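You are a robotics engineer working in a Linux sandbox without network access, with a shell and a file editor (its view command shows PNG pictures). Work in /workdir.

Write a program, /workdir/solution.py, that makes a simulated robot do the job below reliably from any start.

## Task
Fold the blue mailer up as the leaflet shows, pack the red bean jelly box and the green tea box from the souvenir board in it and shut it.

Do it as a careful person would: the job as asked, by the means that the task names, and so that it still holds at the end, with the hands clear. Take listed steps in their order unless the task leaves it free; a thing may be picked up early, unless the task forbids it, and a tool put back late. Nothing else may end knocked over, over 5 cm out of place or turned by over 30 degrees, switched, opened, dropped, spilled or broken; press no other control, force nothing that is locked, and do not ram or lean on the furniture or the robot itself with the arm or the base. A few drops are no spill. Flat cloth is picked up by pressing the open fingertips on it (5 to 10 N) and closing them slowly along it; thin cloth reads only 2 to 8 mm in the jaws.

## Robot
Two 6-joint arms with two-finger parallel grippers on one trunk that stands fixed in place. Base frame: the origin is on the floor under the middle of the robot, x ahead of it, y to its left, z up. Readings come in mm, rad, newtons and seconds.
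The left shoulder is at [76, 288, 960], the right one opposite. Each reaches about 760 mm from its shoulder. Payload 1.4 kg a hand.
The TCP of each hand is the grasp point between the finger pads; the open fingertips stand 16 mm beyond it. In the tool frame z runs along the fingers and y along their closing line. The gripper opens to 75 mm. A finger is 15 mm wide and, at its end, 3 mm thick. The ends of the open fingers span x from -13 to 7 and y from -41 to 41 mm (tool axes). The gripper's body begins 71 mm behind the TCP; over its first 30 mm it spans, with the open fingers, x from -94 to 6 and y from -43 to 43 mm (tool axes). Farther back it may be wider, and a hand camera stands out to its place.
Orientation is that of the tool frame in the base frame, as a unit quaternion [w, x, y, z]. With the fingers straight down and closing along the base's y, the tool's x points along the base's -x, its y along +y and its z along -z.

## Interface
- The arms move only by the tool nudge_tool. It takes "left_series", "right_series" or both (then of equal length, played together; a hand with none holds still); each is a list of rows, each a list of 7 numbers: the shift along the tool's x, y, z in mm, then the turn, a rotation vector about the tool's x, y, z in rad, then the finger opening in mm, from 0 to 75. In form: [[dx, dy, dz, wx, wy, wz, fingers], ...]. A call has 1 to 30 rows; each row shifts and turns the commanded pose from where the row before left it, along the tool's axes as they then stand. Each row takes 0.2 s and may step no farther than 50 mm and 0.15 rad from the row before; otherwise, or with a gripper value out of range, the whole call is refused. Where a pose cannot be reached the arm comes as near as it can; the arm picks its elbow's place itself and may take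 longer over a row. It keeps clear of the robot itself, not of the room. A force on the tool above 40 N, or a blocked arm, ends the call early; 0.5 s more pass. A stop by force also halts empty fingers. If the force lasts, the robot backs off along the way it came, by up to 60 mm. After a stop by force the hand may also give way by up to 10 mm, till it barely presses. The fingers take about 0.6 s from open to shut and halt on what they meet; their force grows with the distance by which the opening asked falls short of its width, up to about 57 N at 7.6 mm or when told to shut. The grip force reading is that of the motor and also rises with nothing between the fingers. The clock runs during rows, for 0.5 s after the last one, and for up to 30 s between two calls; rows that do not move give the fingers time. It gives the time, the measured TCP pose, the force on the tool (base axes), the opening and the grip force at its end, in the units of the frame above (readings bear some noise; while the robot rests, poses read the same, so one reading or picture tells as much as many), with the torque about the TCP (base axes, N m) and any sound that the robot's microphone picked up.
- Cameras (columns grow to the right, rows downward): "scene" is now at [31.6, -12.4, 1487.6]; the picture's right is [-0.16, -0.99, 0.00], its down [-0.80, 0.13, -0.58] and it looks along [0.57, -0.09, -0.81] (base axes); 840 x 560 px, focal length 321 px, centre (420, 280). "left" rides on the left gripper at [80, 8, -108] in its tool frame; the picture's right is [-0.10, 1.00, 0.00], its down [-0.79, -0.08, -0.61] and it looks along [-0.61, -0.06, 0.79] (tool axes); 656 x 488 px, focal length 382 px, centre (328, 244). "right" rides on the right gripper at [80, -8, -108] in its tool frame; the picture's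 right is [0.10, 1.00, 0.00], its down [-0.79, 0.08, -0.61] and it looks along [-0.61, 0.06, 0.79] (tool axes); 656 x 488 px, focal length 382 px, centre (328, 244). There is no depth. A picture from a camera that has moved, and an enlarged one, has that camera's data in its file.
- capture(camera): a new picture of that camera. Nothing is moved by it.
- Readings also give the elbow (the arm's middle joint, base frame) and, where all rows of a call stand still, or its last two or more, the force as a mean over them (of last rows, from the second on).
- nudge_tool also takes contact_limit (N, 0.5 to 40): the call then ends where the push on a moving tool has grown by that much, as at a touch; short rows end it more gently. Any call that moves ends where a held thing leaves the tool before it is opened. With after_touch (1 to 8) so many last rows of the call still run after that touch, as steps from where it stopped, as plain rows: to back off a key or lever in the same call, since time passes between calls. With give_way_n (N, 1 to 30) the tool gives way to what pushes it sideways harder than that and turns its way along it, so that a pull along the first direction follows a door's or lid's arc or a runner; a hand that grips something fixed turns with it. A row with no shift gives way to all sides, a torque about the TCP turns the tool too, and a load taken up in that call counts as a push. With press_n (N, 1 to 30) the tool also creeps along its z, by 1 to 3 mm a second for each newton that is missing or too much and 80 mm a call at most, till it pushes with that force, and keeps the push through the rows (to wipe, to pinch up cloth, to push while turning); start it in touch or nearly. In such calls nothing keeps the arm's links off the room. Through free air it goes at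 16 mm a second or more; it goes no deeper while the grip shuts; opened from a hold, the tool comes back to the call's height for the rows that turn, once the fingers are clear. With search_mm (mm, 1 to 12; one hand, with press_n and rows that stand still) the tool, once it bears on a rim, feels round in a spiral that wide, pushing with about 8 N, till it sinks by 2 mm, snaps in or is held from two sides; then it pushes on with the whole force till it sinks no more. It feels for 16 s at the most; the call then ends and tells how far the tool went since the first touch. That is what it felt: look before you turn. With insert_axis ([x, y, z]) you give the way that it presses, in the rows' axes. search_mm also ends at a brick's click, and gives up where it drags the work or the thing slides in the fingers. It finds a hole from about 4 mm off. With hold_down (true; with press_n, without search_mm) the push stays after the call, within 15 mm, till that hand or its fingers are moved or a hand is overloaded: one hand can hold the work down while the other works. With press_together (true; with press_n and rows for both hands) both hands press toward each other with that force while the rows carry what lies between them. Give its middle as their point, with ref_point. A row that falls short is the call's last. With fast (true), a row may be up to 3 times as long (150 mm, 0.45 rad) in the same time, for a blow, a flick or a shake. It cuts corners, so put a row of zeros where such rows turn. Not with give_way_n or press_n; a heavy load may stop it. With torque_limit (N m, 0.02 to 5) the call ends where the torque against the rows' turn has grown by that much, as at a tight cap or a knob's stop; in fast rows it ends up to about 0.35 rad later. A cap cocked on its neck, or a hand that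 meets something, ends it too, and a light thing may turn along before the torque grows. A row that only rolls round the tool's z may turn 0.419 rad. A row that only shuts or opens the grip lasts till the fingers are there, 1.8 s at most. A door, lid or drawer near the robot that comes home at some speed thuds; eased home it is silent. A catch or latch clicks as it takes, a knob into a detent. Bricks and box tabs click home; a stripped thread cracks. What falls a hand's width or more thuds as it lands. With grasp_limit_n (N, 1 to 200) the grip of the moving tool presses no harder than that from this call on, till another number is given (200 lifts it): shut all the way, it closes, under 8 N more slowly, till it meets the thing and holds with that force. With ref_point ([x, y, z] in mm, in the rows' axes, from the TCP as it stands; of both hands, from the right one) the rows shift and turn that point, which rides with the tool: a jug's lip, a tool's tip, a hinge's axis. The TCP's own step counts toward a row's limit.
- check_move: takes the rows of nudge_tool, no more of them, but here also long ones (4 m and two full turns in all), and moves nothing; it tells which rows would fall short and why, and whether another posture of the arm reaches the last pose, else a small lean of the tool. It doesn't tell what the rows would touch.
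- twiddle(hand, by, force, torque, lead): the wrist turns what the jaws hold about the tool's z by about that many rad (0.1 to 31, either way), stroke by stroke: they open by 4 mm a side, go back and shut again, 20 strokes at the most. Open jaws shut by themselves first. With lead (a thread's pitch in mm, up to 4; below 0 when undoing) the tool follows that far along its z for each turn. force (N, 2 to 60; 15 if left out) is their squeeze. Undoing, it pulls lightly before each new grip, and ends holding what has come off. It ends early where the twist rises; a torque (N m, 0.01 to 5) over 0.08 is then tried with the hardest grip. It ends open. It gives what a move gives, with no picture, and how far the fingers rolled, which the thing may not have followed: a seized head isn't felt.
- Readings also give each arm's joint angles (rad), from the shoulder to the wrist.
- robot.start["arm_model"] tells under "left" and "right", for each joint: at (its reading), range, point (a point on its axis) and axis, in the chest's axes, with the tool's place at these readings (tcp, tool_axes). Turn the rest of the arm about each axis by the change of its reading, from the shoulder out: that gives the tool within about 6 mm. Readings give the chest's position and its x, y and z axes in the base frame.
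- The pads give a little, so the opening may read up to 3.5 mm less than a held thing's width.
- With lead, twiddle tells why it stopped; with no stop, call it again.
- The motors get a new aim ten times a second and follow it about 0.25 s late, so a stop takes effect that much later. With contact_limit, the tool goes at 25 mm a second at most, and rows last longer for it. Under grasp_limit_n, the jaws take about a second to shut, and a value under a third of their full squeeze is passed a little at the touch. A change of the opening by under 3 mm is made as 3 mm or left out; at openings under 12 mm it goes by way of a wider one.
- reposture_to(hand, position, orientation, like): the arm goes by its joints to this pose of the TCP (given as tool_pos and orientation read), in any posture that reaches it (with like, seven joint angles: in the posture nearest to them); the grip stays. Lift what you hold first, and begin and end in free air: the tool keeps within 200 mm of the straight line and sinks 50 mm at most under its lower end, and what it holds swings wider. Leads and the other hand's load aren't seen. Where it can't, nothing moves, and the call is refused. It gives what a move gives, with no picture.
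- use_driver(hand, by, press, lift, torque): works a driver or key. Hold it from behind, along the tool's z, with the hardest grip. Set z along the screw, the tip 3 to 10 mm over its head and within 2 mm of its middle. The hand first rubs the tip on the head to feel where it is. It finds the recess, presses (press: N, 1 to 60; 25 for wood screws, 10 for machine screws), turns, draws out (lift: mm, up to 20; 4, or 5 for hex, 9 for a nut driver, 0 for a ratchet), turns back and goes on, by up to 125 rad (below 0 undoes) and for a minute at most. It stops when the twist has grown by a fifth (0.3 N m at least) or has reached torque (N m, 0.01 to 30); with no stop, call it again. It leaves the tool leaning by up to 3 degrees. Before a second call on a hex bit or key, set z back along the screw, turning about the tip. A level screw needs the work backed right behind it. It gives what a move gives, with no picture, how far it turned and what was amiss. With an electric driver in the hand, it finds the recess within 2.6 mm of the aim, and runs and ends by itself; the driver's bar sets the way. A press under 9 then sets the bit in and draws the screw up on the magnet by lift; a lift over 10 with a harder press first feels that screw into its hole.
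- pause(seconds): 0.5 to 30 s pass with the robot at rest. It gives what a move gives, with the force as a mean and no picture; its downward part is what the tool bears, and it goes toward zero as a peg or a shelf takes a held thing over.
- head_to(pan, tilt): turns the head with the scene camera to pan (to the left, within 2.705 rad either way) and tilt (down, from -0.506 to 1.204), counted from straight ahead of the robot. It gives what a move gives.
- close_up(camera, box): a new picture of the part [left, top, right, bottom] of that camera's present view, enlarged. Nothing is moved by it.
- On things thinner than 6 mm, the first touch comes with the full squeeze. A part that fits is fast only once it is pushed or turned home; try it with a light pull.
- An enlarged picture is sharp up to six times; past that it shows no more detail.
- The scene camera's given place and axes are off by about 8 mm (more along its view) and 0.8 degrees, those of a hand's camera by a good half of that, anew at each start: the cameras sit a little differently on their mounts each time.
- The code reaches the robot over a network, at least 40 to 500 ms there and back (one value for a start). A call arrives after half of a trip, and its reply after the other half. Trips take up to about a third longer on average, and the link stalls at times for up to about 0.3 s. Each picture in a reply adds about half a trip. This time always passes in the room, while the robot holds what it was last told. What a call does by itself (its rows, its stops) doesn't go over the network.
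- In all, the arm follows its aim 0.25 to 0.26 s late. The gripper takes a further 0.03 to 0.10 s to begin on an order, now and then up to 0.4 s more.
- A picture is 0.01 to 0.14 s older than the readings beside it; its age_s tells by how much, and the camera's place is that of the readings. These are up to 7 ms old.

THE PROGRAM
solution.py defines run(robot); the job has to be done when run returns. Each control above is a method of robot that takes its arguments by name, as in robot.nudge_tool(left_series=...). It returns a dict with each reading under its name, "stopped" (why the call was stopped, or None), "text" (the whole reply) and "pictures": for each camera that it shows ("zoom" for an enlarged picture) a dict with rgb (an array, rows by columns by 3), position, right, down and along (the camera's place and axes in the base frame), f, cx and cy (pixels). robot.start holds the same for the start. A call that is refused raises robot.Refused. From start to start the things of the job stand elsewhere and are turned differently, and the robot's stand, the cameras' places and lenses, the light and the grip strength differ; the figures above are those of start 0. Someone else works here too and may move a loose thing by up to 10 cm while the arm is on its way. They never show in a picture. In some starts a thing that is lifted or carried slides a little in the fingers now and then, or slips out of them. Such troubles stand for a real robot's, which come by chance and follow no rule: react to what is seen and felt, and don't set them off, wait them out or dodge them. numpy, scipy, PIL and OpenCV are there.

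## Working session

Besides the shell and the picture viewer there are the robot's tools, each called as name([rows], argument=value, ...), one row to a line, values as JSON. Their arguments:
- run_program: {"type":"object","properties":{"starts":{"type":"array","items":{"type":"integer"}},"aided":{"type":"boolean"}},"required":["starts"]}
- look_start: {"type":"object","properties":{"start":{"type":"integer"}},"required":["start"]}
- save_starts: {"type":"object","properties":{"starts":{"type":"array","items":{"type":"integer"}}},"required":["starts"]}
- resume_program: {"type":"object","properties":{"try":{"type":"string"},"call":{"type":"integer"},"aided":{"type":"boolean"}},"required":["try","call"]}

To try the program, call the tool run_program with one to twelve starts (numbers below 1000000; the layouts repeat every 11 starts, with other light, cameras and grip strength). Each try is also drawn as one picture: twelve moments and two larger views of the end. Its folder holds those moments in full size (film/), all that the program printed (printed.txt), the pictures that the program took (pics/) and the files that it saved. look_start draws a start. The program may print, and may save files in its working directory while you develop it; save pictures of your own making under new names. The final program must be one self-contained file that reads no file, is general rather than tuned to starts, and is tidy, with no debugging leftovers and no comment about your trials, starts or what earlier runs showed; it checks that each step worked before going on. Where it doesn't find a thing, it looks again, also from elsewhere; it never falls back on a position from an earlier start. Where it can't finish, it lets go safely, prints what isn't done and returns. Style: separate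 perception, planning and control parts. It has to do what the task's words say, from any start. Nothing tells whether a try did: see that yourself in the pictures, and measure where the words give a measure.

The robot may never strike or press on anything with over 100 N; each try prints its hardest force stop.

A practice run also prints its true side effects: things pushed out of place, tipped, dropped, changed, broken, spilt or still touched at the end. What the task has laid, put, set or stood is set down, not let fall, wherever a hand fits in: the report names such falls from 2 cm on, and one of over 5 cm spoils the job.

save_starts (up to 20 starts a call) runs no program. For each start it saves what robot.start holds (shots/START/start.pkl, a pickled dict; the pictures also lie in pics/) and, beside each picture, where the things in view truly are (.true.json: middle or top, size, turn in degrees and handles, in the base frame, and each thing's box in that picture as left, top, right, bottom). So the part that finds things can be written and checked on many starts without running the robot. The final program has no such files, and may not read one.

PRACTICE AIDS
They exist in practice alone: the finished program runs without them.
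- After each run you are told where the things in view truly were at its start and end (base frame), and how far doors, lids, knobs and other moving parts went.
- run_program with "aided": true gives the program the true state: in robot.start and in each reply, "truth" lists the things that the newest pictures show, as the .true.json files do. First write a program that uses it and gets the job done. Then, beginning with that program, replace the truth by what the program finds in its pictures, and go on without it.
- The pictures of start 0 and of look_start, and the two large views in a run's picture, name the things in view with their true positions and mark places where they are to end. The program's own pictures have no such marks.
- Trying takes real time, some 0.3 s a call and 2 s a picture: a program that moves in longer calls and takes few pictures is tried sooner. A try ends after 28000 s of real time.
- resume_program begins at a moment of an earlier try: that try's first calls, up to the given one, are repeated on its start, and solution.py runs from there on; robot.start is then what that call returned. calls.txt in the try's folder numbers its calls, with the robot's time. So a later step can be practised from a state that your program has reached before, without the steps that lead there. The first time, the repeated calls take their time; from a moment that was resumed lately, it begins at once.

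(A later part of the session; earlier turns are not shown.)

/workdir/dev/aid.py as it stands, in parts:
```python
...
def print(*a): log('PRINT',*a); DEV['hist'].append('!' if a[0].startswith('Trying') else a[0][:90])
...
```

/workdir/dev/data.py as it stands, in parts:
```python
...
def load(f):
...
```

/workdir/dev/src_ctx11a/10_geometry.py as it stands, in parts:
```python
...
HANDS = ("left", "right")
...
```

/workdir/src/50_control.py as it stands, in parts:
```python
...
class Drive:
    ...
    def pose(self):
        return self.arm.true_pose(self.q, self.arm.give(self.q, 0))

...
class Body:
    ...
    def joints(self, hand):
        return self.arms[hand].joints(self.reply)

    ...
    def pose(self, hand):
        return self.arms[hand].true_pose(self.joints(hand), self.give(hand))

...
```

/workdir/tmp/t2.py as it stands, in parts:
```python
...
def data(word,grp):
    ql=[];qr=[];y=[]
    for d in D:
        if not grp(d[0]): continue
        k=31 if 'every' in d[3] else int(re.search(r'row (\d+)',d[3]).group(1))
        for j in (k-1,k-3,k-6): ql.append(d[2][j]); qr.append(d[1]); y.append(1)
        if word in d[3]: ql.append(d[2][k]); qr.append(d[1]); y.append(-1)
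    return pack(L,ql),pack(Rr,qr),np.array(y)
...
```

```bash
cd /workdir && grep -n -E "STEP|SAW|SLIDE|PRINT|STOP|GOOD" runs/083_start32/log.txt | cut -c1-170 | head -70; cat runs/083_start32/printed.txt | head; ls runs/083_start32 | grep -v pkl
```

```text
3:GOOD red (array([581.5, -84.6]), 9, array([82. , 33.6, 20.8])) err [-0.5 -0.4  0.5]
4:GOOD gre (array([565.9,   7.7]), 10, array([75.3, 42.9, 21. ])) err [-1.2 -0.9  0. ]
5:SAW #59 0.86 x=424 y=278 yaw=-60 
6:STEP raise the flap front: left 0.6 0.6 #59 t=88
9:SAW #74 0.81 front=20 
10:STEP raise the flap tuck: left inf inf #74 t=123
11:  SLIDE [420. 230.] -21
14:SAW #94 0.87 front=29 x=428 y=238 yaw=-22 
15:STEP raise the flap tuck: left 0.0 0.0 #94 t=156
18:SAW #107 0.89 tuck=17 
19:STEP lift the lid: left 6.1 6.1 #107 t=183
21:  STOP 114 stopped in row 2 (left hand): the held thing left the tool; the commanded pose is now the 
26:SAW #131 0.95 back=65 bearL=4 lid=3 tuck=4 wingR=-3 
27:STEP fold up the front wall: left 4.0 4.0 #131 t=244
40:SAW #168 0.95 front=79 lid=0 wingL=3 x=436 y=263 yaw=-15 
41:STEP fold up the back wall: left 9.0 9.0 #168 t=297
42:  SLIDE [405. 205.] -14
45:SAW #184 0.59 bearL=7 bearR=7 front=73 wingR=6 x=405 y=213 yaw=-12 ERR y+7 bearR+7 bearL+7
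46:SAW #185 0.84 back=60 bearL=3 bearR=-3 front=79 tuck=6 wingR=-3 y=206 
47:STEP fold up the back wall: left 5.2 5.2 #185 t=334
58:SAW #225 0.64 back=94 bearL=-10 bearR=-11 fearL=-3 front=73 innerL=3 topL=3 tuck=2 wingR=1 y=214 ERR y+8 bearR+6 bearL+8
59:STEP fold in the ear bearL: left inf inf #225 t=399
60:  SLIDE [395. 100.] -89
63:SAW #242 0.79 back=85 bearL=-20 bearR=-19 innerL=0 topL=0 wingL=-2 x=396 y=109 yaw=-87 
64:STEP fold in the ear bearL: left 0.7 0.7 #242 t=432
75:SAW #284 0.78 back=78 bearL=85 wingR=-2 
76:STEP fold in the ear bearR: left inf inf #284 t=496
77:  SLIDE [410. 125.] -103
80:SAW #300 0.72 x=409 y=125 yaw=-103 
81:STEP fold in the ear bearR: right 1.7 1.7 #300 t=526
92:SAW #350 0.73 back=70 bearR=63 wingR=1 x=415 y=128 yaw=-99 
93:STEP fold in the ear bearR: right -0.3 -0.3 #350 t=598
101:SAW #381 0.71 bearR=87 
102:STEP fold in the ear fearL: left -0.3 -0.3 #381 t=651
112:SAW #420 0.73 fearL=89 
113:STEP fold in the ear fearR: right 0.1 0.1 #420 t=711
123:SAW #456 0.78 fearR=91 front=76 
124:STEP raise the side wall L: left 3.0 3.0 #456 t=768
129:SAW #493 0.90 back=73 front=80 outerL=51 wingL=-5 x=419 y=124 
130:STEP set the back wall upright: right -0.2 -0.2 #493 t=835
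134:SAW #523 0.91 back=91 lid=3 x=422 
135:STEP roll the side wall L: left 5.8 5.8 #523 t=894
149:SAW #575 0.77 bearL=90 front=88 innerL=96 outerL=90 topL=83 x=418 y=120 
150:STEP raise the side wall R: right 3.2 3.2 #575 t=960
155:SAW #607 0.78 outerR=51 
156:STEP roll the side wall R: right 1.1 1.1 #607 t=1019
170:SAW #657 0.90 bearR=90 innerR=96 outerR=90 topR=83 wingL=-1 wingR=3 x=421 
171:GOOD red (array([ 555.3, -229.3]), 33, array([81.8, 33.8, 20.8])) err [-1.6  0.4  0.5]
172:STEP pack the red bean jelly box: right 1.7 1.7 #661 t=1079
179:SAW #690 0.84 y=126 yaw=-96 
180:GOOD red (array([423.3,  87.7]), -8, array([84.9, 33.7, 21. ])) err [-2.2  0.1  0.5]
181:STEP pack the green tea box: right 8.3 8.3 #693 t=1120
182:  SLIDE [405. 195.] -62
185:SAW #709 0.69 x=401 y=198 yaw=-62 
186:GOOD gre (array([ 503. , -151.1]), 34, array([77.1, 42.3, 20.8])) err [-1.3  0.6  0. ]
187:STEP pack the green tea box: right 4.0 4.0 #713 t=1148
194:SAW #745 0.70  
195:GOOD gre (array([389.9, 221.6]), 28, array([76. , 43.4, 21. ])) err [0.2 0.6 0. ]
196:STEP fold in the lid's wingL: left 2.7 2.7 #748 t=1190
207:SAW #796 0.74 wingL=98 
208:STEP fold in the lid's wingR: right 2.2 2.2 #796 t=1258
219:SAW #847 0.71 wingR=97 x=405 
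220:STEP bend the tuck flap: left 0.7 0.7 #847 t=1329
228:SAW #883 0.79 lid=6 tuck=66 
229:STEP tuck the lid in: left 3.0 3.0 #883 t=1397
239:SAW #924 0.69 lid=61 tuck=104 
240:STEP shut the lid: left 0.0 0.0 #924 t=1460
242:SAW #939 0.71 lid=88 tuck=90 
243:PRINT The mailer is folded up, packed and shut.
DONE rais-front ~ rais-tuck lift-lid fold-the ~ fold-the ~ fold-bearL ~ fold-bearR fold-bearR fold-fearL fold-fearR rais-L set-back roll-L rais-R roll-R pack-red ~ pack-green fold-wingL fold-wingR bend-tuck tuck-lid shut-lid The mailer is folded up, packed and shut. cpu 169 wall 2413
calls.txt
film
film.png
log.txt
pics
printed.txt
solution.py
```

```bash
cd /workdir && sed -n 38,82p runs/083_start32/log.txt | cut -c1-220; sed -n 1,30p dev/off.py; cat dev/data.py
```

```text
  16 N 148 #162 [ 65 -10  29] g7/11 
  press #163 [ 65 -10  29] g7/11 
SAW #168 0.95 front=79 lid=0 wingL=3 x=436 y=263 yaw=-15 
STEP fold up the back wall: left 9.0 9.0 #168 t=297
  SLIDE [405. 205.] -14
  taken #176 [ 61 -64  44] g2/56 fearL=-1 fearR=-1 front=79 x=438 y=252 yaw=-16
  there #178 [  45 -126   46] g2/56 back=60 x=405 y=196 yaw=-14
SAW #184 0.59 bearL=7 bearR=7 front=73 wingR=6 x=405 y=213 yaw=-12 ERR y+7 bearR+7 bearL+7
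SAW #185 0.84 back=60 bearL=3 bearR=-3 front=79 tuck=6 wingR=-3 y=206 
STEP fold up the back wall: left 5.2 5.2 #185 t=334
  drift [405.5 203.4 750.1]
  8 N 137 #202 [65 12 45] g0/43 back=140 bearL=-9 bearR=-9 tuck=4
  10 N 139 #204 [65 11 42] g0/43 back=143 bearL=-14 bearR=-14
  13 N 142 #206 [64 10 40] g0/42 back=144 bearL=-18 bearR=-18
  16 N 143 #208 [65  9 38] g0/42 back=146 bearL=-22 bearR=-22
  18 N 146 #210 [64  8 36] g0/43 back=148 bearL=-27 bearR=-27
  19 N 147 #212 [64  7 35] g0/43 bearL=-30 bearR=-30
  19 N 148 #214 [64  7 34] g0/43 back=150 bearL=-34 bearR=-34
  17 N 148 #216 [64  7 34] g0/43 bearL=-36 bearR=-36
  16 N 148 #218 [64  7 34] g0/43 bearL=-39 bearR=-39
SAW #225 0.64 back=94 bearL=-10 bearR=-11 fearL=-3 front=73 innerL=3 topL=3 tuck=2 wingR=1 y=214 ERR y+8 bearR+6 bearL+8
STEP fold in the ear bearL: left inf inf #225 t=399
  SLIDE [395. 100.] -89
  taken #234 [-59 -69  43] g2/56 back=88 bearL=-18 front=72 y=203
  there #236 [-67 -68  43] g2/56 back=85 gw=32 gx=498 gy=-164 rw=32 rx=549 ry=-243 x=396 y=98 yaw=-88
SAW #242 0.79 back=85 bearL=-20 bearR=-19 innerL=0 topL=0 wingL=-2 x=396 y=109 yaw=-87 
STEP fold in the ear bearL: left 0.7 0.7 #242 t=432
  drift [396.2 105.7 750.1]
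  s #254 [-123   85    8] g0/43 bearR=-18
  s #257 [-129   69   10] g0/43 bearL=-2
  s #259 [-131   57   12] g0/43 bearL=17
  s #262 [-127   40   16] g0/43 bearL=41
  s #264 [-117   23   20] g0/43 bearL=67
  s #266 [-102   14   22] g0/43 bearL=87
  s #269 [-84  13  26] g0/43 back=83 bearL=106
  s #271 [-71  21  24] g0/43 back=82 bearL=123
  s #275 [-55  29  23] g0/43 back=77 bearL=145 y=100
SAW #284 0.78 back=78 bearL=85 wingR=-2 
STEP fold in the ear bearR: left inf inf #284 t=496
  SLIDE [410. 125.] -103
  taken #292 [-58 -70  43] g2/56 bearL=84
  there #294 [-90 -39  44] g2/56 x=408 y=115 yaw=-104
SAW #300 0.72 x=409 y=125 yaw=-103 
STEP fold in the ear bearR: right 1.7 1.7 #300 t=526
  drift [410.  128.  750.1]
import glob,time,pickle
for f in sorted(glob.glob('/workdir/src/[1-8]*.py')): exec(compile(open(f).read(),f,'exec'))
np.set_printoptions(precision=1, suppress=True, linewidth=200)
ARMS={h:Arm(h) for h in HANDS}
def desc(r,m):
    if not np.isfinite(r.cost): return f"{r.hand[0]} inf@{len(r.aims)}"
    def one(a):
        z=-a.pose.R[:,2]@m.frame.R; x=a.pose.R[:,0]@m.frame.R
        return f"{math.degrees(math.acos(min(1,z[2]))):.0f}@{math.degrees(math.atan2(z[1],z[0])):.0f}/{math.degrees(math.atan2(x[1],x[0])):.0f}"
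    o=[one(a) for a in r.aims]
    return f"{r.hand[0]} {r.cost:.1f} "+' '.join(x if i==0 or x!=o[i-1] else '.' for i,x in enumerate(o))
import types
def mk(x,y,yaw,z=742,**a): return Mailer(Frame([x,y,z],turn(Z,yaw)),a)
JOB=Job(None,Hands(types.SimpleNamespace(arms=ARMS),Room(742)),mk(400,200,-90))
LAY=[(442,122,-74),(415,178,-67),(422,282,-55),(460,40,-128),(455,-51,-117),(441,222,-67),(471,228,52),(492,359,-77),(451,256,-89),(380,290,-90),(426,267,-61)]
def best(rs):
    r=min(rs,key=lambda r:r.cost,default=Route(math.inf,'x',[])); return f"{r.hand[0]}{r.cost:<3.0f}" if np.isfinite(r.cost) else ' .  '
def scan(label,f,XY,yaws=range(-180,180,15),**a):
    for x,y in XY: print(f'{label:7s}{x},{y:<4d}',''.join(best(f(mk(x,y,yaw,**a))) for yaw in yaws),flush=True)
def head(yaws=range(-180,180,15)): print(' '*15,''.join(f'{y:<4d}' for y in yaws))
def why(f,hand):
    calls=[]; o=Room.held_route
    def spy(s,arm,stops,cost,solid=NOTHING):
        if arm.hand==hand: calls.append((stops,solid,WAYS[-1]))
        return o(s,arm,stops,cost,solid)
    Room.held_route=spy; f(); Room.held_route=o; arm=ARMS[hand]; far=Card(np.array([[5000.,0,0]]),{}); low=Room(-1000); bare=Room(JOB.room.table)
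    for stops,solid,w in calls:
        T=[]
        for s in stops:
            p=s.point-(s.axes@s.at[...,None])[...,0]; q,mg,_=arm.postures(p,s.axes)
exec(open('/workdir/dev/off.py').read())
import json,os,sys
def load(f):
    d=pickle.load(open(f,'rb')); c=d['pic']; D=os.path.dirname(f); kind='scene' if 'wide_' in f else d.get('cam','zoom')
    if 'png' in c: d['raw']=cv2.imdecode(c['png'],1)
    else:
        if kind=='zoom':
            k=sum(1 for l in open(D+'/calls.txt') if 'close_up' in l and int(l.split()[0])<=d['n'])
            j=sorted(glob.glob(f'{D}/pics/*_zoom.json'),key=lambda j:int(os.path.basename(j).split('_')[0]))[k-1]
            assert abs(json.load(open(j))['f']-c['f'])<.01
        else:
            k=sum(1 for l in open(D+'/calls.txt') if 'close_up' in l and int(l.split()[0])<=d['n'])
            z=sorted(int(os.path.basename(j).split('_')[0]) for j in glob.glob(f'{D}/pics/*_zoom.json'))[k-1]; j=f'{D}/pics/{z+1:03d}_scene.json'
        d['raw']=cv2.imread(j[:-4]+'png')[...,::-1].copy()
    p=Picture(dict(rgb=d['raw'],right=c['R'][:,0],down=c['R'][:,1],along=c['R'][:,2],position=c['p'],f=c['f'],cx=c['centre'][0]+.5,cy=c['centre'][1]+.5)); p.hidden=cv2.imdecode(c['hidden'],0)
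    d['p']=p; d['file']=f
    for k in('true','guess','seen'):
        if d.get(k): d[k]=Mailer(Frame(d[k][0],d[k][1]),d[k][2])
    return d
def files(run='081',kind='look'): return sorted(glob.glob(f'/workdir/runs/{run}*/{kind}_*.pkl'))
def tile(ims,cols,w=500):
    ims=[cv2.resize(np.ascontiguousarray(i),(w,w*i.shape[0]//i.shape[1]),interpolation=cv2.INTER_AREA) for i in ims]; h=max(i.shape[0] for i in ims)
    ims=[np.pad(i,((0,h-i.shape[0]),(0,0),(0,0))) for i in ims]; ims+=[ims[0]*0]*(-len(ims)%cols)
    cv2.imwrite('/workdir/tmp/m.png',np.vstack([np.hstack(ims[i:i+cols]) for i in range(0,len(ims),cols)])[...,::-1])

def draw(im,p,m,col,k=1):
    for o in m.outlines(): cv2.polylines(im,[((p.project(o)+.5)*k*16-8).astype(np.int32)],True,col,1,cv2.LINE_AA,4)
    return im
```

View /workdir/runs/083_start32/film.png

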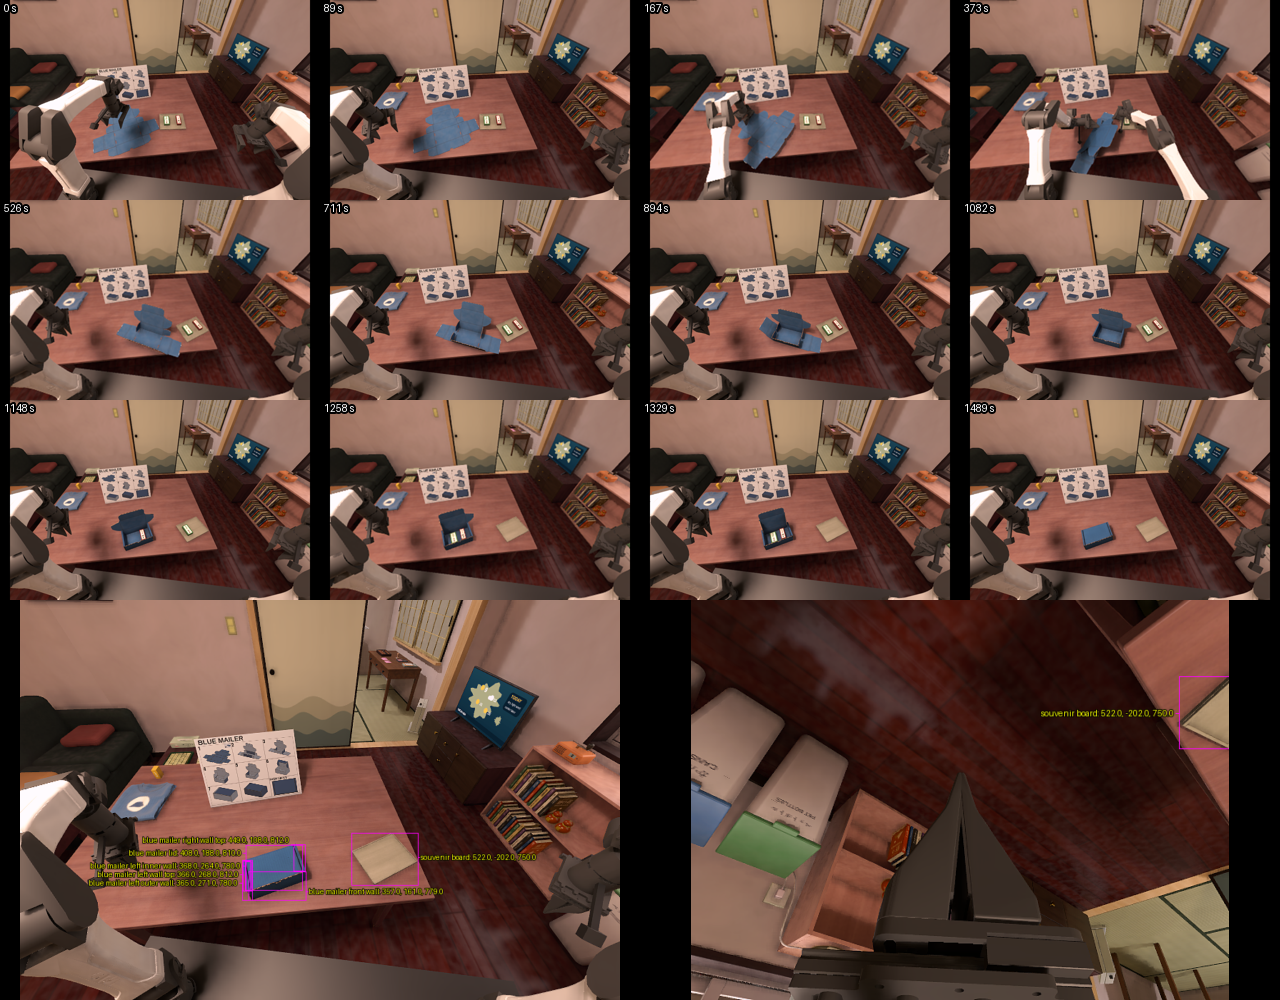

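```bash
cd /workdir && cat src/42_*.py; tail -42 runs/083_start25/log.txt | cut -c1-200
```

```text
class TopView:
    """A picture laid out flat at the table's height; rows run along x and columns along y."""

    LOW, HIGH, STEP = np.array([100, -900]), np.array([1000, 900]), 3

    def __init__(self, picture, height):
        grid = np.mgrid[self.LOW[0]:self.HIGH[0]:self.STEP, self.LOW[1]:self.HIGH[1]:self.STEP].transpose(1, 2, 0)
        self.points = np.dstack([grid, np.full(grid.shape[:2], height)])
        uv = picture.project(self.points)
        self.rgb, self.seen = sample(picture.rgb, uv), picture.shows(uv)

    def covered(self, outlines):
        mask = np.zeros(self.seen.shape, np.uint8)
        for outline in outlines:
            cv2.fillPoly(mask, [((outline[:, :2] - self.LOW)[:, ::-1] / self.STEP).round().astype(np.int32)], 1)
        return mask > 0


def grown(mask, by):
    """A mask widened by so many pixels, or narrowed if that is below 0."""
    disc = cv2.getStructuringElement(cv2.MORPH_ELLIPSE, (2 * abs(by) + 1, 2 * abs(by) + 1))
    return (cv2.dilate if by > 0 else cv2.erode)(mask.astype(np.uint8), disc) > 0


def spot_mailer(picture, mailer, yaws):
    """About where a mailer of this shape stands, turned by one of these angles, or None."""
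    view, eye = TopView(picture, mailer.frame.p[2]), picture.camera.p
    blue = (np.clip((blueness(view.rgb) - 0.03) / 0.05, -1, 1) * view.seen).astype(np.float32)
    blue = cv2.copyMakeBorder(cv2.resize(blue, None, fx=0.5, fy=0.5, interpolation=cv2.INTER_AREA), 65, 65, 65, 65, cv2.BORDER_CONSTANT)
    best, frame = 0.35, None
    for yaw in yaws:
        turned = mailer.moved(mailer.frame.turned(turn(Z, yaw), mailer.frame.p))
        shadows = [eye + (outline - eye) * (eye[2] - mailer.frame.p[2]) / (eye[2] - outline[:, 2:]) for outline in turned.outlines()]
        shape = view.covered(shadow - mailer.frame.p + view.points[130, 130] for shadow in shadows)[:261:2, :261:2]
        template = (2.0 * shape - grown(shape, 5)).astype(np.float32)
        _, score, _, (column, row) = cv2.minMaxLoc(cv2.matchTemplate(blue, template, cv2.TM_CCORR) / np.abs(template).sum())
        if score > best:
            best, frame = score, Frame(view.points[2 * row, 2 * column], turned.frame.R)
    return frame


def map_table(picture, blank):
    """The table top's outline, and points on the rims of the things that lie on it beside the blank."""
    view = TopView(picture, blank.frame.p[2])
    shade = np.log(cv2.GaussianBlur(view.rgb, (0, 0), 1) + 10)
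    card = grown(view.covered(blank.outlines()), 6)
    unlike = shade - np.median(shade[grown(card, 10) & ~card & view.seen], 0)
    light = unlike.mean(2)
    slope = np.linalg.norm(np.gradient(shade, axis=(0, 1)), axis=0).max(2)
    bare = (np.abs(unlike - light[..., None]).max(2) < 0.15) & (np.abs(light + 0.1) < 0.55) & (slope < 0.045) & view.seen
    labels = cv2.connectedComponents(grown(bare | card, -3).astype(np.uint8))[1]
    bare = grown(grown(bare, -5) & (labels == np.median(labels[card])), 5) & ~card
    outline = cv2.convexHull(view.points[bare, :2].astype(np.float32))[:, 0]
    rims = grown(view.covered([outline]) & view.seen, -8) & ~card & (slope > 0.055)
    labels = cv2.connectedComponents(grown(rims, 3).astype(np.uint8))[1]
    return outline, thinned(view.points[rims & (np.bincount(labels[rims], minlength=1)[labels] > 150)], 14)


SAW #918 0.74 lid=-11 tuck=61 wingL=102 wingR=98 y=98 yaw=-96 
STEP tuck the lid in: left inf inf #918 t=1650
  SLIDE [450.  45.] -62
  taken #928 [ 28 -71  19] g0/42 gx=479 rx=464 x=470 y=92
  there #932 [108 -62  20] g0/42 gw=-171 gx=473 gy=119 rw=177 ry=51 y=85 yaw=-90
SAW #938 0.00 innerR=66 outerR=78 topR=66 tuck=57 wingL=87 wingR=48 x=472 yaw=-64 ERR x-11 y-11 yaw+25 wingL-15
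SAW #939 0.72 innerR=96 outerR=90 topR=83 tuck=61 wingL=102 wingR=98 x=485 y=89 yaw=-89 
STEP tuck the lid in: left inf inf #939 t=1690
  SLIDE [465.  95.] -55
  taken #949 [ 15 -74   6] g0/42 gx=482 rx=474 x=480
  there #953 [ 38 -68  16] g0/43 gw=-163 gx=492 gy=122 rw=-176 rx=492 ry=53 x=494 y=88 yaw=-82
SAW #960 0.00 lid=-3 tuck=43 wingL=88 x=513 y=95 yaw=-80 ERR wingL-13
SAW #961 0.54 lid=-12 tuck=62 wingL=102 
SAW #962 0.47  
STEP tuck the lid in: left inf inf #962 t=1731
PRINT Trying to tuck the lid in: no way was found to tuck the lid in
SAW #972 0.44  
SAW #973 0.44  
SAW #974 0.44  
SAW #978 0.49 lid=-8 tuck=52 y=99 ERR x-6 y+4
SAW #979 0.66 lid=-13 tuck=63 ERR x-7 y+4
STEP tuck the lid in: left inf inf #979 t=1758
PRINT Trying to tuck the lid in: no way was found to tuck the lid in
SAW #991 0.44 y=94 
SAW #992 0.47 lid=-11 tuck=59 
SAW #993 0.47  
STEP tuck the lid in: left inf inf #993 t=1776
PRINT Trying to tuck the lid in: no way was found to tuck the lid in
SAW #1003 0.53  
SAW #1004 0.47 tuck=62 
SAW #1005 0.54 tuck=60 
STEP tuck the lid in: left inf inf #1005 t=1793
PRINT Trying to tuck the lid in: no way was found to tuck the lid in
SAW #1015 0.45 tuck=63 
SAW #1016 0.47  
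SAW #1017 0.45  
STEP tuck the lid in: left inf inf #1017 t=1810
PRINT Trying to tuck the lid in: no way was found to tuck the lid in
SAW #1027 0.57 lid=-8 tuck=54 
SAW #1028 0.56  
SAW #1029 0.44 lid=-13 tuck=64 
PRINT Gave up (could not tuck the lid in): the lid is not shut.
```

```bash
cd /workdir && grep -n -A45 "STEP bend the tuck" runs/083_start25/log.txt | head -34 | cut -c1-200; grep -E "STEP|SLIDE" runs/083_start25/log.txt | head -32 | cut -c1-80 | tr '\n' ';'; cat dev/trk.py dev/show.py
```

```text
213:STEP bend the tuck flap: right 5.5 5.5 #782 t=1385
214-  drift [442.4 104.3 743. ]
215-  bent #799 [ 28 131 155] g2/55 back=84 lid=-51 rw=173 tuck=97 wingR=98
216-  open #802 [ 22  59 196] g28/0 back=90 lid=-22 tuck=61
217-  v #804 [ 23  21 185] g28/0 lid=-10 tuck=79
218-  v #806 [ 23   7 172] g28/1 lid=-5 tuck=92
219-  v #808 [ 23   4 163] g28/1 lid=-3 tuck=100
220-  v #810 [ 22   4 159] g28/1 tuck=106
221-SAW #837 0.50 lid=9 tuck=42 wingL=98 x=482 ERR x-3 y+38 lid+23 tuck-21
222-SAW #838 0.14 lid=91 tuck=88 x=555 y=113 yaw=-140 ERR x-15 y+110 yaw-47 lid+105 tuck+26
223:STEP bend the tuck flap: left -0.2 -0.2 #838 t=1489
224-  drift [481.  101.9 743. ]
225-PRINT Trying to bend the tuck flap: the left arm has no free way
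226-SAW #855 0.85 lid=-11 tuck=61 wingL=101 x=445 y=104 yaw=-93 
227-STEP tuck the lid in: left inf inf #855 t=1536
228-  SLIDE [450.  45.] -62
229-  taken #865 [-31 -72  19] g0/42 front=91 gw=-177 gx=450 rw=171 rx=435 x=437 yaw=-96
230-  there #869 [ 63 -60  32] g0/42 gw=-173 gx=455 gy=129 lid=-14 rw=175 rx=444 ry=63 x=444 y=95 yaw=-92
231-SAW #875 0.00 bearL=75 lid=-2 outerL=78 tuck=43 wingL=97 wingR=83 x=466 y=99 yaw=-82 ERR y+6 yaw+8 outerL-12
232-SAW #876 0.73 bearL=90 lid=-11 outerL=90 tuck=61 wingL=102 wingR=98 x=462 yaw=-91 
233-STEP tuck the lid in: left inf inf #876 t=1572
234-  SLIDE [450.  45.] -62
235-  taken #886 [-32 -72  19] g0/42 gw=-175 gx=464 rw=173 rx=451 x=453 yaw=-94
236-  there #890 [ 56 -82  28] g0/42 
237-SAW #896 0.00 bearL=71 lid=-4 outerL=77 topL=96 tuck=47 wingR=86 x=477 y=93 yaw=-81 ERR x+4 y+10 yaw+12 outerL-12
238-SAW #897 0.74 bearL=90 lid=-11 outerL=90 topL=83 tuck=61 wingR=98 x=469 y=99 yaw=-93 
239-STEP tuck the lid in: left inf inf #897 t=1610
240-  SLIDE [450.  45.] -62
241-  taken #907 [-31 -73  19] g0/42 gw=-177 gx=471 gy=127 rw=171 rx=456 ry=61 x=461 yaw=-96
242-  there #911 [ 61 -84  32] g0/42 
243-SAW #917 0.00 lid=-5 tuck=48 wingL=93 wingR=84 x=479 y=88 yaw=-75 ERR x+9 y+4 yaw+21 wingL-8
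244-SAW #918 0.74 lid=-11 tuck=61 wingL=102 wingR=98 y=98 yaw=-96 
245-STEP tuck the lid in: left inf inf #918 t=1650
246-  SLIDE [450.  45.] -62
STEP raise the flap front: right 1.3 1.3 #59 t=102;STEP raise the flap tuck: left inf inf #73 t=134;  SLIDE [465. 105.] -28;STEP raise the flap tuck: left 5.1 5.1 #94 t=177;STEP lift the lid: left 8.4 8.4 #107 t=203;  SLIDE [465. 105.] -14;STEP lift the lid: left 5.1 5.1 #122 t=252;STEP fold up the front wall: left 6.1 6.1 #149 t=317;STEP fold up the back wall: left 5.7 5.7 #184 t=372;STEP fold in the ear bearL: left inf inf #220 t=439;  SLIDE [425. 100.] -96;STEP fold in the ear bearL: left 9.8 9.8 #239 t=481;STEP fold in the ear bearR: right 3.9 3.9 #281 t=552;STEP fold in the ear fearL: left -0.1 -0.1 #320 t=622;STEP fold in the ear fearR: right -0.3 -0.3 #357 t=687;STEP raise the side wall L: left 2.9 2.9 #388 t=743;STEP set the back wall upright: right 2.9 2.9 #420 t=810;STEP roll the side wall L: left 5.0 5.0 #445 t=873;STEP roll the side wall L: left 5.6 5.6 #491 t=940;STEP raise the side wall R: right 2.5 2.5 #533 t=1010;STEP roll the side wall R: right 1.0 1.0 #562 t=1072;STEP pack the red bean jelly box: right 1.6 1.6 #616 t=1135;STEP pack the green tea box: right 2.7 2.7 #656 t=1192;STEP fold in the lid's wingL: left 2.6 2.6 #689 t=1242;STEP fold in the lid's wingR: right 1.5 1.5 #735 t=1314;STEP bend the tuck flap: right 5.5 5.5 #782 t=1385;STEP bend the tuck flap: left -0.2 -0.2 #838 t=1489;STEP tuck the lid in: left inf inf #855 t=1536;  SLIDE [450.  45.] -62;STEP tuck the lid in: left inf inf #876 t=1572;  SLIDE [450.  45.] -62;STEP tuck the lid in: left inf inf #897 t=1610;exec(open('/workdir/dev/data.py').read())
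from multiprocessing import Pool
def one(a):
    f,prev=a; d=load(f); t=time.process_time(); T=d['true']
    likely=[d['guess']]
    if prev: e=pickle.load(open(prev,'rb')); e=e.get('seen') or e['true']; likely.append(Mailer(Frame([*e[0][:2],d['guess'].frame.p[2]],e[1]),e[2]))
    fit=MailerFit(d['p'],likely); m,share=fit.best(); T=T.moved(Frame([*T.frame.p[:2],m.frame.p[2]],T.frame.R))
    e=np.r_[T.frame.local(m.frame.p)[:2],np.degrees(to_rotvec(m.frame.R@T.frame.R.T)[2]),[m.angles[n]-T.angles[n] for n in NAMES[1:]]]
    return dict(f=f,e=e,share=share,t=time.process_time()-t,last=d['last'],m=(m.frame.p,m.frame.R,m.angles),true=T.angles,gain=fit.score(m)-fit.score(fit.refined(T)[0]),fresh=d['fresh'])
if __name__=='__main__':
    F=files(sys.argv[1]); A=[(f,p if os.path.dirname(p)==os.path.dirname(f) else None) for f,p in zip(F,['']+F)][::int(sys.argv[2]) if len(sys.argv)>2 else 1]
    with Pool(2) as P: R=P.map(one,A,1)
    pickle.dump(R,open('/workdir/tmp/trk.pkl','wb')); N=['x','y','yaw']+NAMES[1:]; E=np.array([r['e'] for r in R])
    print(len(R),'t',np.mean([r['t'] for r in R]),'share',np.percentile([r['share'] for r in R],[0,5,50])*100)
    print(' '.join(f'{n}:{np.median(e):.1f}/{np.percentile(abs(e),90):.1f}' for n,e in zip(N,E.T)))
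    lim=np.array([2.5,2.5,1]+[15 if n[:3] in('top','inn') else 6 for n in N[3:]]); k=0
    for i,r in enumerate(R):
        if (abs(r['e'])>lim).any():
            k+=1
            if k<=30: print(i,r['f'].split('runs/')[1][:-4].replace('start','').replace('look_',''),*r['last'],f"sh{r['share']:.2f} g{r['gain']:.0f}",' '.join(f"{n}{'' if n in r['fresh'] or n in N[:3] else '?'}={r['true'].get(n,0):.0f}{e:+.0f}" for n,e,l in zip(N,r['e'],lim) if abs(e)>l))
    print('bad',k)
exec(open('/workdir/dev/data.py').read())
R=pickle.load(open('/workdir/tmp/trk.pkl','rb')); ims=[]
for i in map(int,sys.argv[1:]):
    r=R[i]; d=load(r['f']); m=Mailer(Frame(*r['m'][:2]),r['m'][2]); T=d['true']; T=T.moved(Frame([*T.frame.p[:2],m.frame.p[2]],T.frame.R)); fit=MailerFit(d['p'],[T])
    im=cv2.resize((255*(d['raw']/255)**.7).astype(np.uint8),None,fx=2,fy=2,interpolation=cv2.INTER_CUBIC)
    for mm,cols in ((m,((255,0,0),(255,0,255))),(T,((0,255,0),(255,255,255)))):
        b=fit.borders(mm,EDGES)
        for uv,e in zip(b.uv,b.ends): cv2.circle(im,tuple(((uv+.5)*32-8).astype(int).tolist()),20,cols[0 if e else 1],-1,cv2.LINE_AA,4)
    lo=np.maximum(b.uv.min(0)*2-20,0).astype(int); hi=(b.uv.max(0)*2+20).astype(int); ims.append(im[lo[1]:hi[1],lo[0]:hi[0]])
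tile(ims,min(2,len(ims)),750)
```

```bash
cd /workdir && sed -n 808,866p runs/083_start25/calls.txt | cut -c1-90 | awk '{printf "%s | ", $0}' ; echo; cat > dev/ck.py <<'E'
exec(open('/workdir/dev/data.py').read())
m_=types.ModuleType('<run_path>'); m_.__dict__.update(globals()); sys.modules['<run_path>']=m_
def ck(run,n): return pickle.load(open(glob.glob(f'/workdir/runs/{run}*/ck_{n}.pkl')[0],'rb'))
def cks(run): return sorted(int(f.split('_')[-1][:-4]) for f in glob.glob(f'/workdir/runs/{run}*/ck_*.pkl'))
E
cat > /tmp/a.py <<'E'
exec(open('/workdir/dev/ck.py').read())
for s in range(22,33):
    run=f'083_start{s}'
    for n in cks(run):
        job,T,G=ck(run,n); b=job.body
        e={h:np.degrees(b.drives[h].command-b.joints(h)) for h in HANDS}
        if max(abs(v).max() for v in e.values())>1.5: print(s,n,e,b.adrift)
E
OMP_NUM_THREADS=1 python /tmp/a.py | head -40
```

```text
808 1434.8 s capture | 809 1436.0 s nudge_tool | 810 1436.2 s capture | 811 1437.2 s nudge_tool | 812 1438.2 s nudge_tool | 813 1442.9 s pause | 814 1445.7 s nudge_tool | 815 1447.3 s nudge_tool | 816 1449.5 s nudge_tool | 817 1456.0 s nudge_tool | 818 1457.5 s nudge_tool | 819 1459.1 s nudge_tool | 820 1460.0 s nudge_tool | 821 1461.3 s nudge_tool | 822 1463.0 s nudge_tool | 823 1469.2 s nudge_tool | 824 1470.8 s nudge_tool | 825 1472.3 s nudge_tool | 826 1473.3 s nudge_tool | 827 1474.6 s nudge_tool | 828 1476.2 s nudge_tool | 829 1477.1 s reposture_to | 830 1483.0 s nudge_tool | 831 1484.5 s nudge_tool | 832 1485.7 s nudge_tool | 833 1486.6 s nudge_tool | 834 1488.0 s nudge_tool | 835 1489.2 s nudge_tool | 836 1489.4 s capture | 837 1489.7 s close_up | 838 1492.9 s close_up | 839 1498.3 s reposture_to | 840 1504.2 s nudge_tool | 841 1505.9 s nudge_tool | 842 1506.8 s nudge_tool | 843 1509.3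 s nudge_tool | 844 1516.7 s nudge_tool | 845 1518.0 s nudge_tool | 846 1520.4 s nudge_tool | 847 1521.5 s nudge_tool | 848 1522.9 s nudge_tool | 849 1524.5 s nudge_tool | 850 1530.6 s nudge_tool | 851 1531.8 s nudge_tool | 852 1536.2 s nudge_tool | 853 1536.4 s capture | 854 1536.8 s close_up | 855 1547.0 s nudge_tool | 856 1548.8 s nudge_tool | 857 1549.7 s nudge_tool | 858 1550.6 s nudge_tool | 859 1551.6 s nudge_tool | 860 1552.5 s nudge_tool | 861 1554.0 s nudge_tool | 862 1555.3 s nudge_tool | 863 1556.5 s nudge_tool | 864 1556.7 s capture | 865 1560.1 s nudge_tool | 866 1561.0 s nudge_tool | 
22 585 {'left': array([ 0.1, -0.4, -0.6,  0.3,  0.3, -0.4]), 'right': array([-0.6, -0.9,  1.7, -1.4,  0.1, -0.7])} set()
22 635 {'left': array([ 0.4, -0.4, -0.9,  0.5,  0.3,  0.4]), 'right': array([-0.6, -1. ,  1.7, -0.4,  1. , -0.5])} set()
22 674 {'left': array([ 0.2, -0.4, -0.9,  0.5,  0.3,  0.4]), 'right': array([-0.2, -0.8,  1.5, -1.1,  1. , -0.2])} set()
22 705 {'left': array([ 0.2, -0.3, -0.9,  0.5,  0.3,  0.3]), 'right': array([-0.6, -0.8,  1.5, -0.5,  0.6, -0.5])} set()
25 838 {'left': array([ 2.4, -3.7, -2.3,  1.7, -1.6,  4.2]), 'right': array([-1.8, -7.1,  2.2,  5.4,  1.5, -1.3])} {'right', 'left'}
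25 855 {'left': array([ -2. ,   3. , -10.5,   7.1,  -0.5,  -2.4]), 'right': array([-0.2, -0.7, -0.5,  0.2, -0.3, -0.3])} set()
25 876 {'left': array([-1.9,  2.8, -9.3,  7.4,  0.3, -2.2]), 'right': array([-0.2, -0.6, -0.5,  0.2, -0.3, -0.3])} set()
25 897 {'left': array([-2. ,  3. , -9.1,  6.8, -0.4, -1.8]), 'right': array([-0.2, -0.6, -0.5,  0.2, -0.3, -0.3])} set()
25 918 {'left': array([-1.6,  2.9, -9.3,  6.5, -0.1, -2.3]), 'right': array([-0.2, -0.6, -0.5,  0.2, -0.3, -0.3])} set()
25 939 {'left': array([-1.6,  2.9, -9.3,  6.8, -0.1, -2.3]), 'right': array([-0.2, -0.6, -0.5,  0.2, -0.3, -0.3])} set()
25 962 {'left': array([-1.8,  2.9, -9.2,  6.2,  0.2, -2.5]), 'right': array([-0.2, -0.6, -0.5,  0.2, -0.3, -0.3])} set()
25 979 {'left': array([ -2.5,   4. , -10.5,   6.3,  -0.5,  -2.5]), 'right': array([-0.2,  0.6,  0.6, -0.7,  0.6, -0.5])} set()
25 993 {'left': array([ -2.5,   4.1, -10.3,   5.9,  -0.2,  -2.5]), 'right': array([-0.4,  0.4,  0.9, -0.7,  0.6, -0.5])} set()
25 1005 {'left': array([ -2.3,   4.2, -10.4,   6. ,  -0.5,  -2.4]), 'right': array([-0.2,  0.3,  1. , -0.9,  0.5, -0.3])} set()
25 1017 {'left': array([ -2.4,   3.8, -10.1,   5.9,  -0.2,  -2.5]), 'right': array([-0.4,  0.6,  0.6, -0.7,  0.6, -0.2])} set()
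25 1029 {'left': array([ -2.4,   4.1, -10.2,   5.9,  -0.5,  -2.6]), 'right': array([-0.2,  0.4,  0.7, -0.9,  0.5, -0.2])} set()
29 186 {'left': array([-0.6, -1.3,  1.8, -1.2,  0.3, -0.2]), 'right': array([-0.4, -0.7,  0. ,  0.1, -0.4, -0.4])} set()
32 131 {'left': array([ 0.6, -0.9,  0.6, -0.1,  0.3, -0.2]), 'right': array([-1. ,  0.5,  1.5, -1.3,  1.2, -1.2])} set()
32 168 {'left': array([ 0.2, -0.4,  0.2, -0.2,  0.3, -0.6]), 'right': array([-1. ,  0.5,  1.5, -1.3,  1.3, -1.2])} set()
32 185 {'left': array([ 0.6, -0.9,  0.7, -0.2, -0.1, -0.3]), 'right': array([-1. ,  0.5,  1.5, -1.3,  1.3, -1.2])} set()
32 225 {'left': array([ 0.6, -0.7, -0.5,  0.5,  0.2, -0.1]), 'right': array([-1. ,  0.3,  1.8, -1.5,  0.9, -1.2])} set()
32 242 {'left': array([ 0.6, -0.2, -0.2,  0.2, -0.8, -0.3]), 'right': array([-1. ,  0.3,  1.8, -1.5,  0.9, -1.2])} set()
32 284 {'left': array([ 0.6, -0.9,  0. ,  0. , -0.1,  0.5]), 'right': array([-1.2,  0.5,  1.5, -1.8,  1. , -0.3])} set()
32 300 {'left': array([ 0.5,  0.2, -0.2,  0.3, -0.5, -0.4]), 'right': array([-1. ,  0.6,  1.4, -1.8,  1. , -0.3])} set()
32 350 {'left': array([ 0.2, -1. , -0.5,  0.7,  0.2,  0.3]), 'right': array([-1.3,  0.1,  0.5, -0.9,  1.8, -1.2])} set()
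32 420 {'left': array([ 0.6, -0.7, -0.5,  0.2,  0.2,  0.3]), 'right': array([-1. ,  0.4,  1.7, -1.8,  0.8, -0.1])} set()
32 493 {'left': array([ 0.5, -0.6, -0.6,  0.5, -0.2,  0.5]), 'right': array([-1.2, -0.2,  2.2, -1.5,  1. , -0.3])} set()
32 523 {'left': array([ 0.9, -0.9,  0.9, -0.5, -0.2,  0.1]), 'right': array([-1. ,  0. ,  2. , -1.2,  0.9, -1.1])} set()
32 575 {'left': array([ 0.6, -0.6, -1. ,  0.8, -0.8,  0.4]), 'right': array([-1.2,  1.2,  1. , -1.8,  1. , -0.5])} set()
32 607 {'left': array([ 0.4, -0.8, -0.6,  0.5, -0.1,  0.3]), 'right': array([-1. ,  0.3,  0.7, -1.6,  1.2, -0.9])} set()
32 661 {'left': array([ 0.6, -0.7, -0.9,  0.6, -0.2,  0.9]), 'right': array([-1.4,  0. ,  2.4, -1.7,  2.1, -1.1])} set()
32 693 {'left': array([ 0.6, -0.7, -0.9,  0.6, -0.2,  0.9]), 'right': array([-1.4,  0. ,  2.1, -2.3,  2. , -1.5])} set()
32 713 {'left': array([ 0.6, -0.7,  0.6, -0.6, -0.2, -0.2]), 'right': array([-1.4,  0. ,  2.1, -2.3,  2. , -1.5])} set()
32 748 {'left': array([ 0.6, -0.7,  0.6, -0.6, -0.2, -0.3]), 'right': array([-1. ,  0.1,  2.1, -1.5,  1.6, -1.2])} set()
32 796 {'left': array([ 0.5, -0.8, -0.4,  0.2, -0.1,  0.4]), 'right': array([-1.2,  0.1,  2.2, -1.5,  1. , -0.2])} set()
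32 847 {'left': array([ 0.4,  0.6, -1. ,  0.6,  0. , -0.4]), 'right': array([-1.2,  0.1,  1.7, -1.4,  0.9, -0.1])} set()
32 883 {'left': array([ 0.4,  0.3, -0.6,  0.6, -0.5, -0.3]), 'right': array([-1.4,  0.2,  2. , -1.3,  1.2, -1.3])} set()
32 924 {'left': array([ 0.4,  0.5, -1. ,  0.8, -0.8, -0.4]), 'right': array([-1. ,  0.4,  1.8, -1.7,  0.8, -0.9])} set()
32 939 {'left': array([ 0.6, -0.6, -1. ,  1.1, -0.2,  0.5]), 'right': array([-1. ,  0.8,  1.4, -1.7,  1.2, -0.9])} set()
```

```bash
cd /workdir && cat > /tmp/a.py <<'E'
exec(open('/workdir/dev/ck.py').read())
for n in (782,838,855):
    job,T,G=ck('083_start25',n); b=job.body
    for h in HANDS: print(n,h,b.pose(h).p,np.degrees(b.joints(h)),np.degrees(b.drives[h].command),b.reply[h+'_force'])
    print({k:v for k,v in b.reply.items() if 'left' not in k and 'right' not in k and k!='text'}) if n==838 else 0
E
OMP_NUM_THREADS=1 python /tmp/a.py; ls runs/083_start25/film; sed -n 1,3p runs/083_start25/calls.txt
```

```text
782 left [283.  498.7 988.6] [40.4  4.9 97.5 68.5  0.   0.5] [40.5  4.6 96.5 69.1  0.5  0.5] [-0.6, -1.4, -2.5]
782 right [ 295.6 -494.   985.2] [-40.3   5.   97.9  68.2   0.1   0.2] [-40.5   4.6  96.5  69.1  -0.5   0.5] [4.0, -1.7, -0.8]
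838 left [389.    7.9 870.5] [-63.3  42.1 109.3  -1.6  64.3  58.1] [-60.9  38.4 107.1   0.1  62.7  62.3] [0.3, 2.0, -0.4]
838 right [ 384.1  -11.2 1012.3] [ 40.8  -6.3 123.8   8.4  13.  -53.2] [ 39.  -13.4 126.   13.9  14.5 -54.5] [1.6, 0.6, 0.8]
{'stopped': None, 'time_s': 1489.2, 'chest position': [-0.0, -0.1, 959.9], 'chest axes': [[1.0, 0.0, 0.0], [0.0, 1.0, 0.0], [0.0, 0.0, 1.0]], 'head pan, tilt': [-0.202, 1.15], 'stops so far': '1, the hardest at 40 N', 'truth': [{'name': 'blue mailer', 'centre': [429.0, 100.0, 743.0], 'size': [186.0, 113.0, 3.0], 'yaw': -93.0, 'tilt': 0, 'foot_top_z': [741.0, 744.0]}, {'name': 'red bean jelly box', 'centre': [430.0, 67.0, 755.0], 'size': [89.0, 36.0, 22.0], 'yaw': 173.0, 'tilt': 0, 'foot_top_z': [744.0, 766.0]}, {'name': 'blue mailer inside', 'top': [433.0, 100.0, 744.0], 'size': [142.0, 86.0], 'yaw': -93.0}, {'name': 'green tea box', 'centre': [442.0, 133.0, 754.0], 'size': [76.0, 42.0, 20.0], 'yaw': -175.0, 'tilt': 0, 'foot_top_z': [744.0, 764.0]}, {'name': 'blue mailer right wall top', 'centre': [424.0, 10.0, 808.0], 'moves': 'turns', 'axis': [-1.0, 0.06, 0.0], 'pivot': [424.0, 7.0, 808.0], 'now': 80.7, 'shut_open': [90.0, 0.0]}, {'name': 'blue mailer right lid wing', 'centre': [470.0, 19.0, 867.0], 'handles': [[449.0, 24.0, 883.0]], 'moves': 'turns', 'axis': [-0.23, 0.01, -0.97], 'pivot': [492.0, 14.0, 860.0], 'now': 98.4, 'shut_open': [90.0, 0.0]}, {'name': 'blue mailer right front ear', 'centre': [392.0, 12.0, 774.0], 'handles': [[412.0, 11.0, 770.0]], 'moves': 'turns', 'axis': [-0.01, 0.0, 1.0], 'pivot': [367.0, 14.0, 776.0], 'now': 89.5, 'shut_open': [90.0, 0.0]}, {'name': 'blue mailer right inner wall', 'centre': [424.0, 14.0, 777.0], 'handles': [[424.0, 15.0, 753.0]], 'moves': 'turns', 'axis': [-1.0, 0.06, 0.0], 'pivot':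 [424.0, 14.0, 809.0], 'now': 98.6, 'shut_open': [90.0, 0.0]}, {'name': 'blue mailer right outer wall', 'centre': [424.0, 7.0, 775.0], 'moves': 'turns', 'axis': [-1.0, 0.06, 0.0], 'pivot': [424.0, 7.0, 743.0], 'now': 89.6, 'shut_open': [90.0, 0.0]}, {'name': 'blue mailer right back ear', 'centre': [455.0, 9.0, 774.0], 'handles': [[436.0, 10.0, 769.0]], 'moves': 'turns', 'axis': [0.01, 0.0, -1.0], 'pivot': [480.0, 7.0, 776.0], 'now': 89.5, 'shut_open': [90.0, 0.0]}, {'name': 'blue mailer front wall', 'centre': [373.0, 104.0, 775.0], 'moves': 'turns', 'axis': [0.06, 1.0, 0.0], 'pivot': [373.0, 104.0, 743.0], 'now': 89.4, 'shut_open': [90.0, 0.0]}, {'name': 'blue mailer lid', 'centre': [497.0, 96.0, 861.0], 'moves': 'turns', 'axis': [-0.06, -1.0, 0.0], 'pivot': [485.0, 97.0, 808.0], 'now': -13.8, 'shut_open': [90.0, 0.0]}, {'name': 'blue mailer tuck flap', 'centre': [488.0, 97.0, 933.0], 'handles': [[472.0, 98.0, 947.0]], 'moves': 'turns', 'axis': [-0.06, -1.0, 0.0], 'pivot': [510.0, 95.0, 914.0], 'now': 62.5, 'shut_open': [90.0, 0.0]}, {'name': 'blue mailer back wall', 'centre': [485.0, 97.0, 775.0], 'moves': 'turns', 'axis': [-0.06, -1.0, 0.0], 'pivot': [486.0, 97.0, 743.0], 'now': 90.7, 'shut_open': [90.0, 0.0]}, {'name': 'blue mailer left lid wing', 'centre': [479.0, 175.0, 867.0], 'handles': [[459.0, 171.0, 883.0]], 'moves': 'turns', 'axis': [0.23, -0.01, 0.97], 'pivot': [502.0, 178.0, 860.0], 'now': 101.3, 'shut_open': [90.0, 0.0]}, {'name': 'blue mailer left wall top', 'centre': [435.0, 190.0, 808.0], 'moves': 'turns', 'axis': [1.0, -0.06, 0.0], 'pivot': [435.0, 194.0, 808.0], 'now': 87.0, 'shut_open': [90.0, 0.0]}]}
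855 left [263.4 498.8 962.4] [ 42.5   1.6 107.   62.    0.    1.9] [40.5  4.6 96.5 69.1 -0.5 -0.5] [1.0, -0.8, -2.3]
855 right [ 291.9 -491.9  982.1] [-40.3   5.3  98.2  68.9  -0.1  -0.2] [-40.5   4.6  97.7  69.1  -0.5  -0.5] [3.4, -0.8, -0.6]
00_0s.png
01_104s.png
02_252s.png
03_583s.png
04_810s.png
05_1072s.png
06_1196s.png
07_1314s.png
08_1489s.png
09_1690s.png
10_1776s.png
11_1844s.png
1 2.3 s nudge_tool
2 4.6 s nudge_tool
3 4.8 s capture
```

```bash
cd /workdir && python -c "
import cv2
im=cv2.imread('runs/083_start25/film/08_1489s.png'); print(im.shape)
cv2.imwrite('tmp/m.png',cv2.resize(im[100:460,100:750],None,fx=1.4,fy=1.4))"
```

```text
(400, 640, 3)
```

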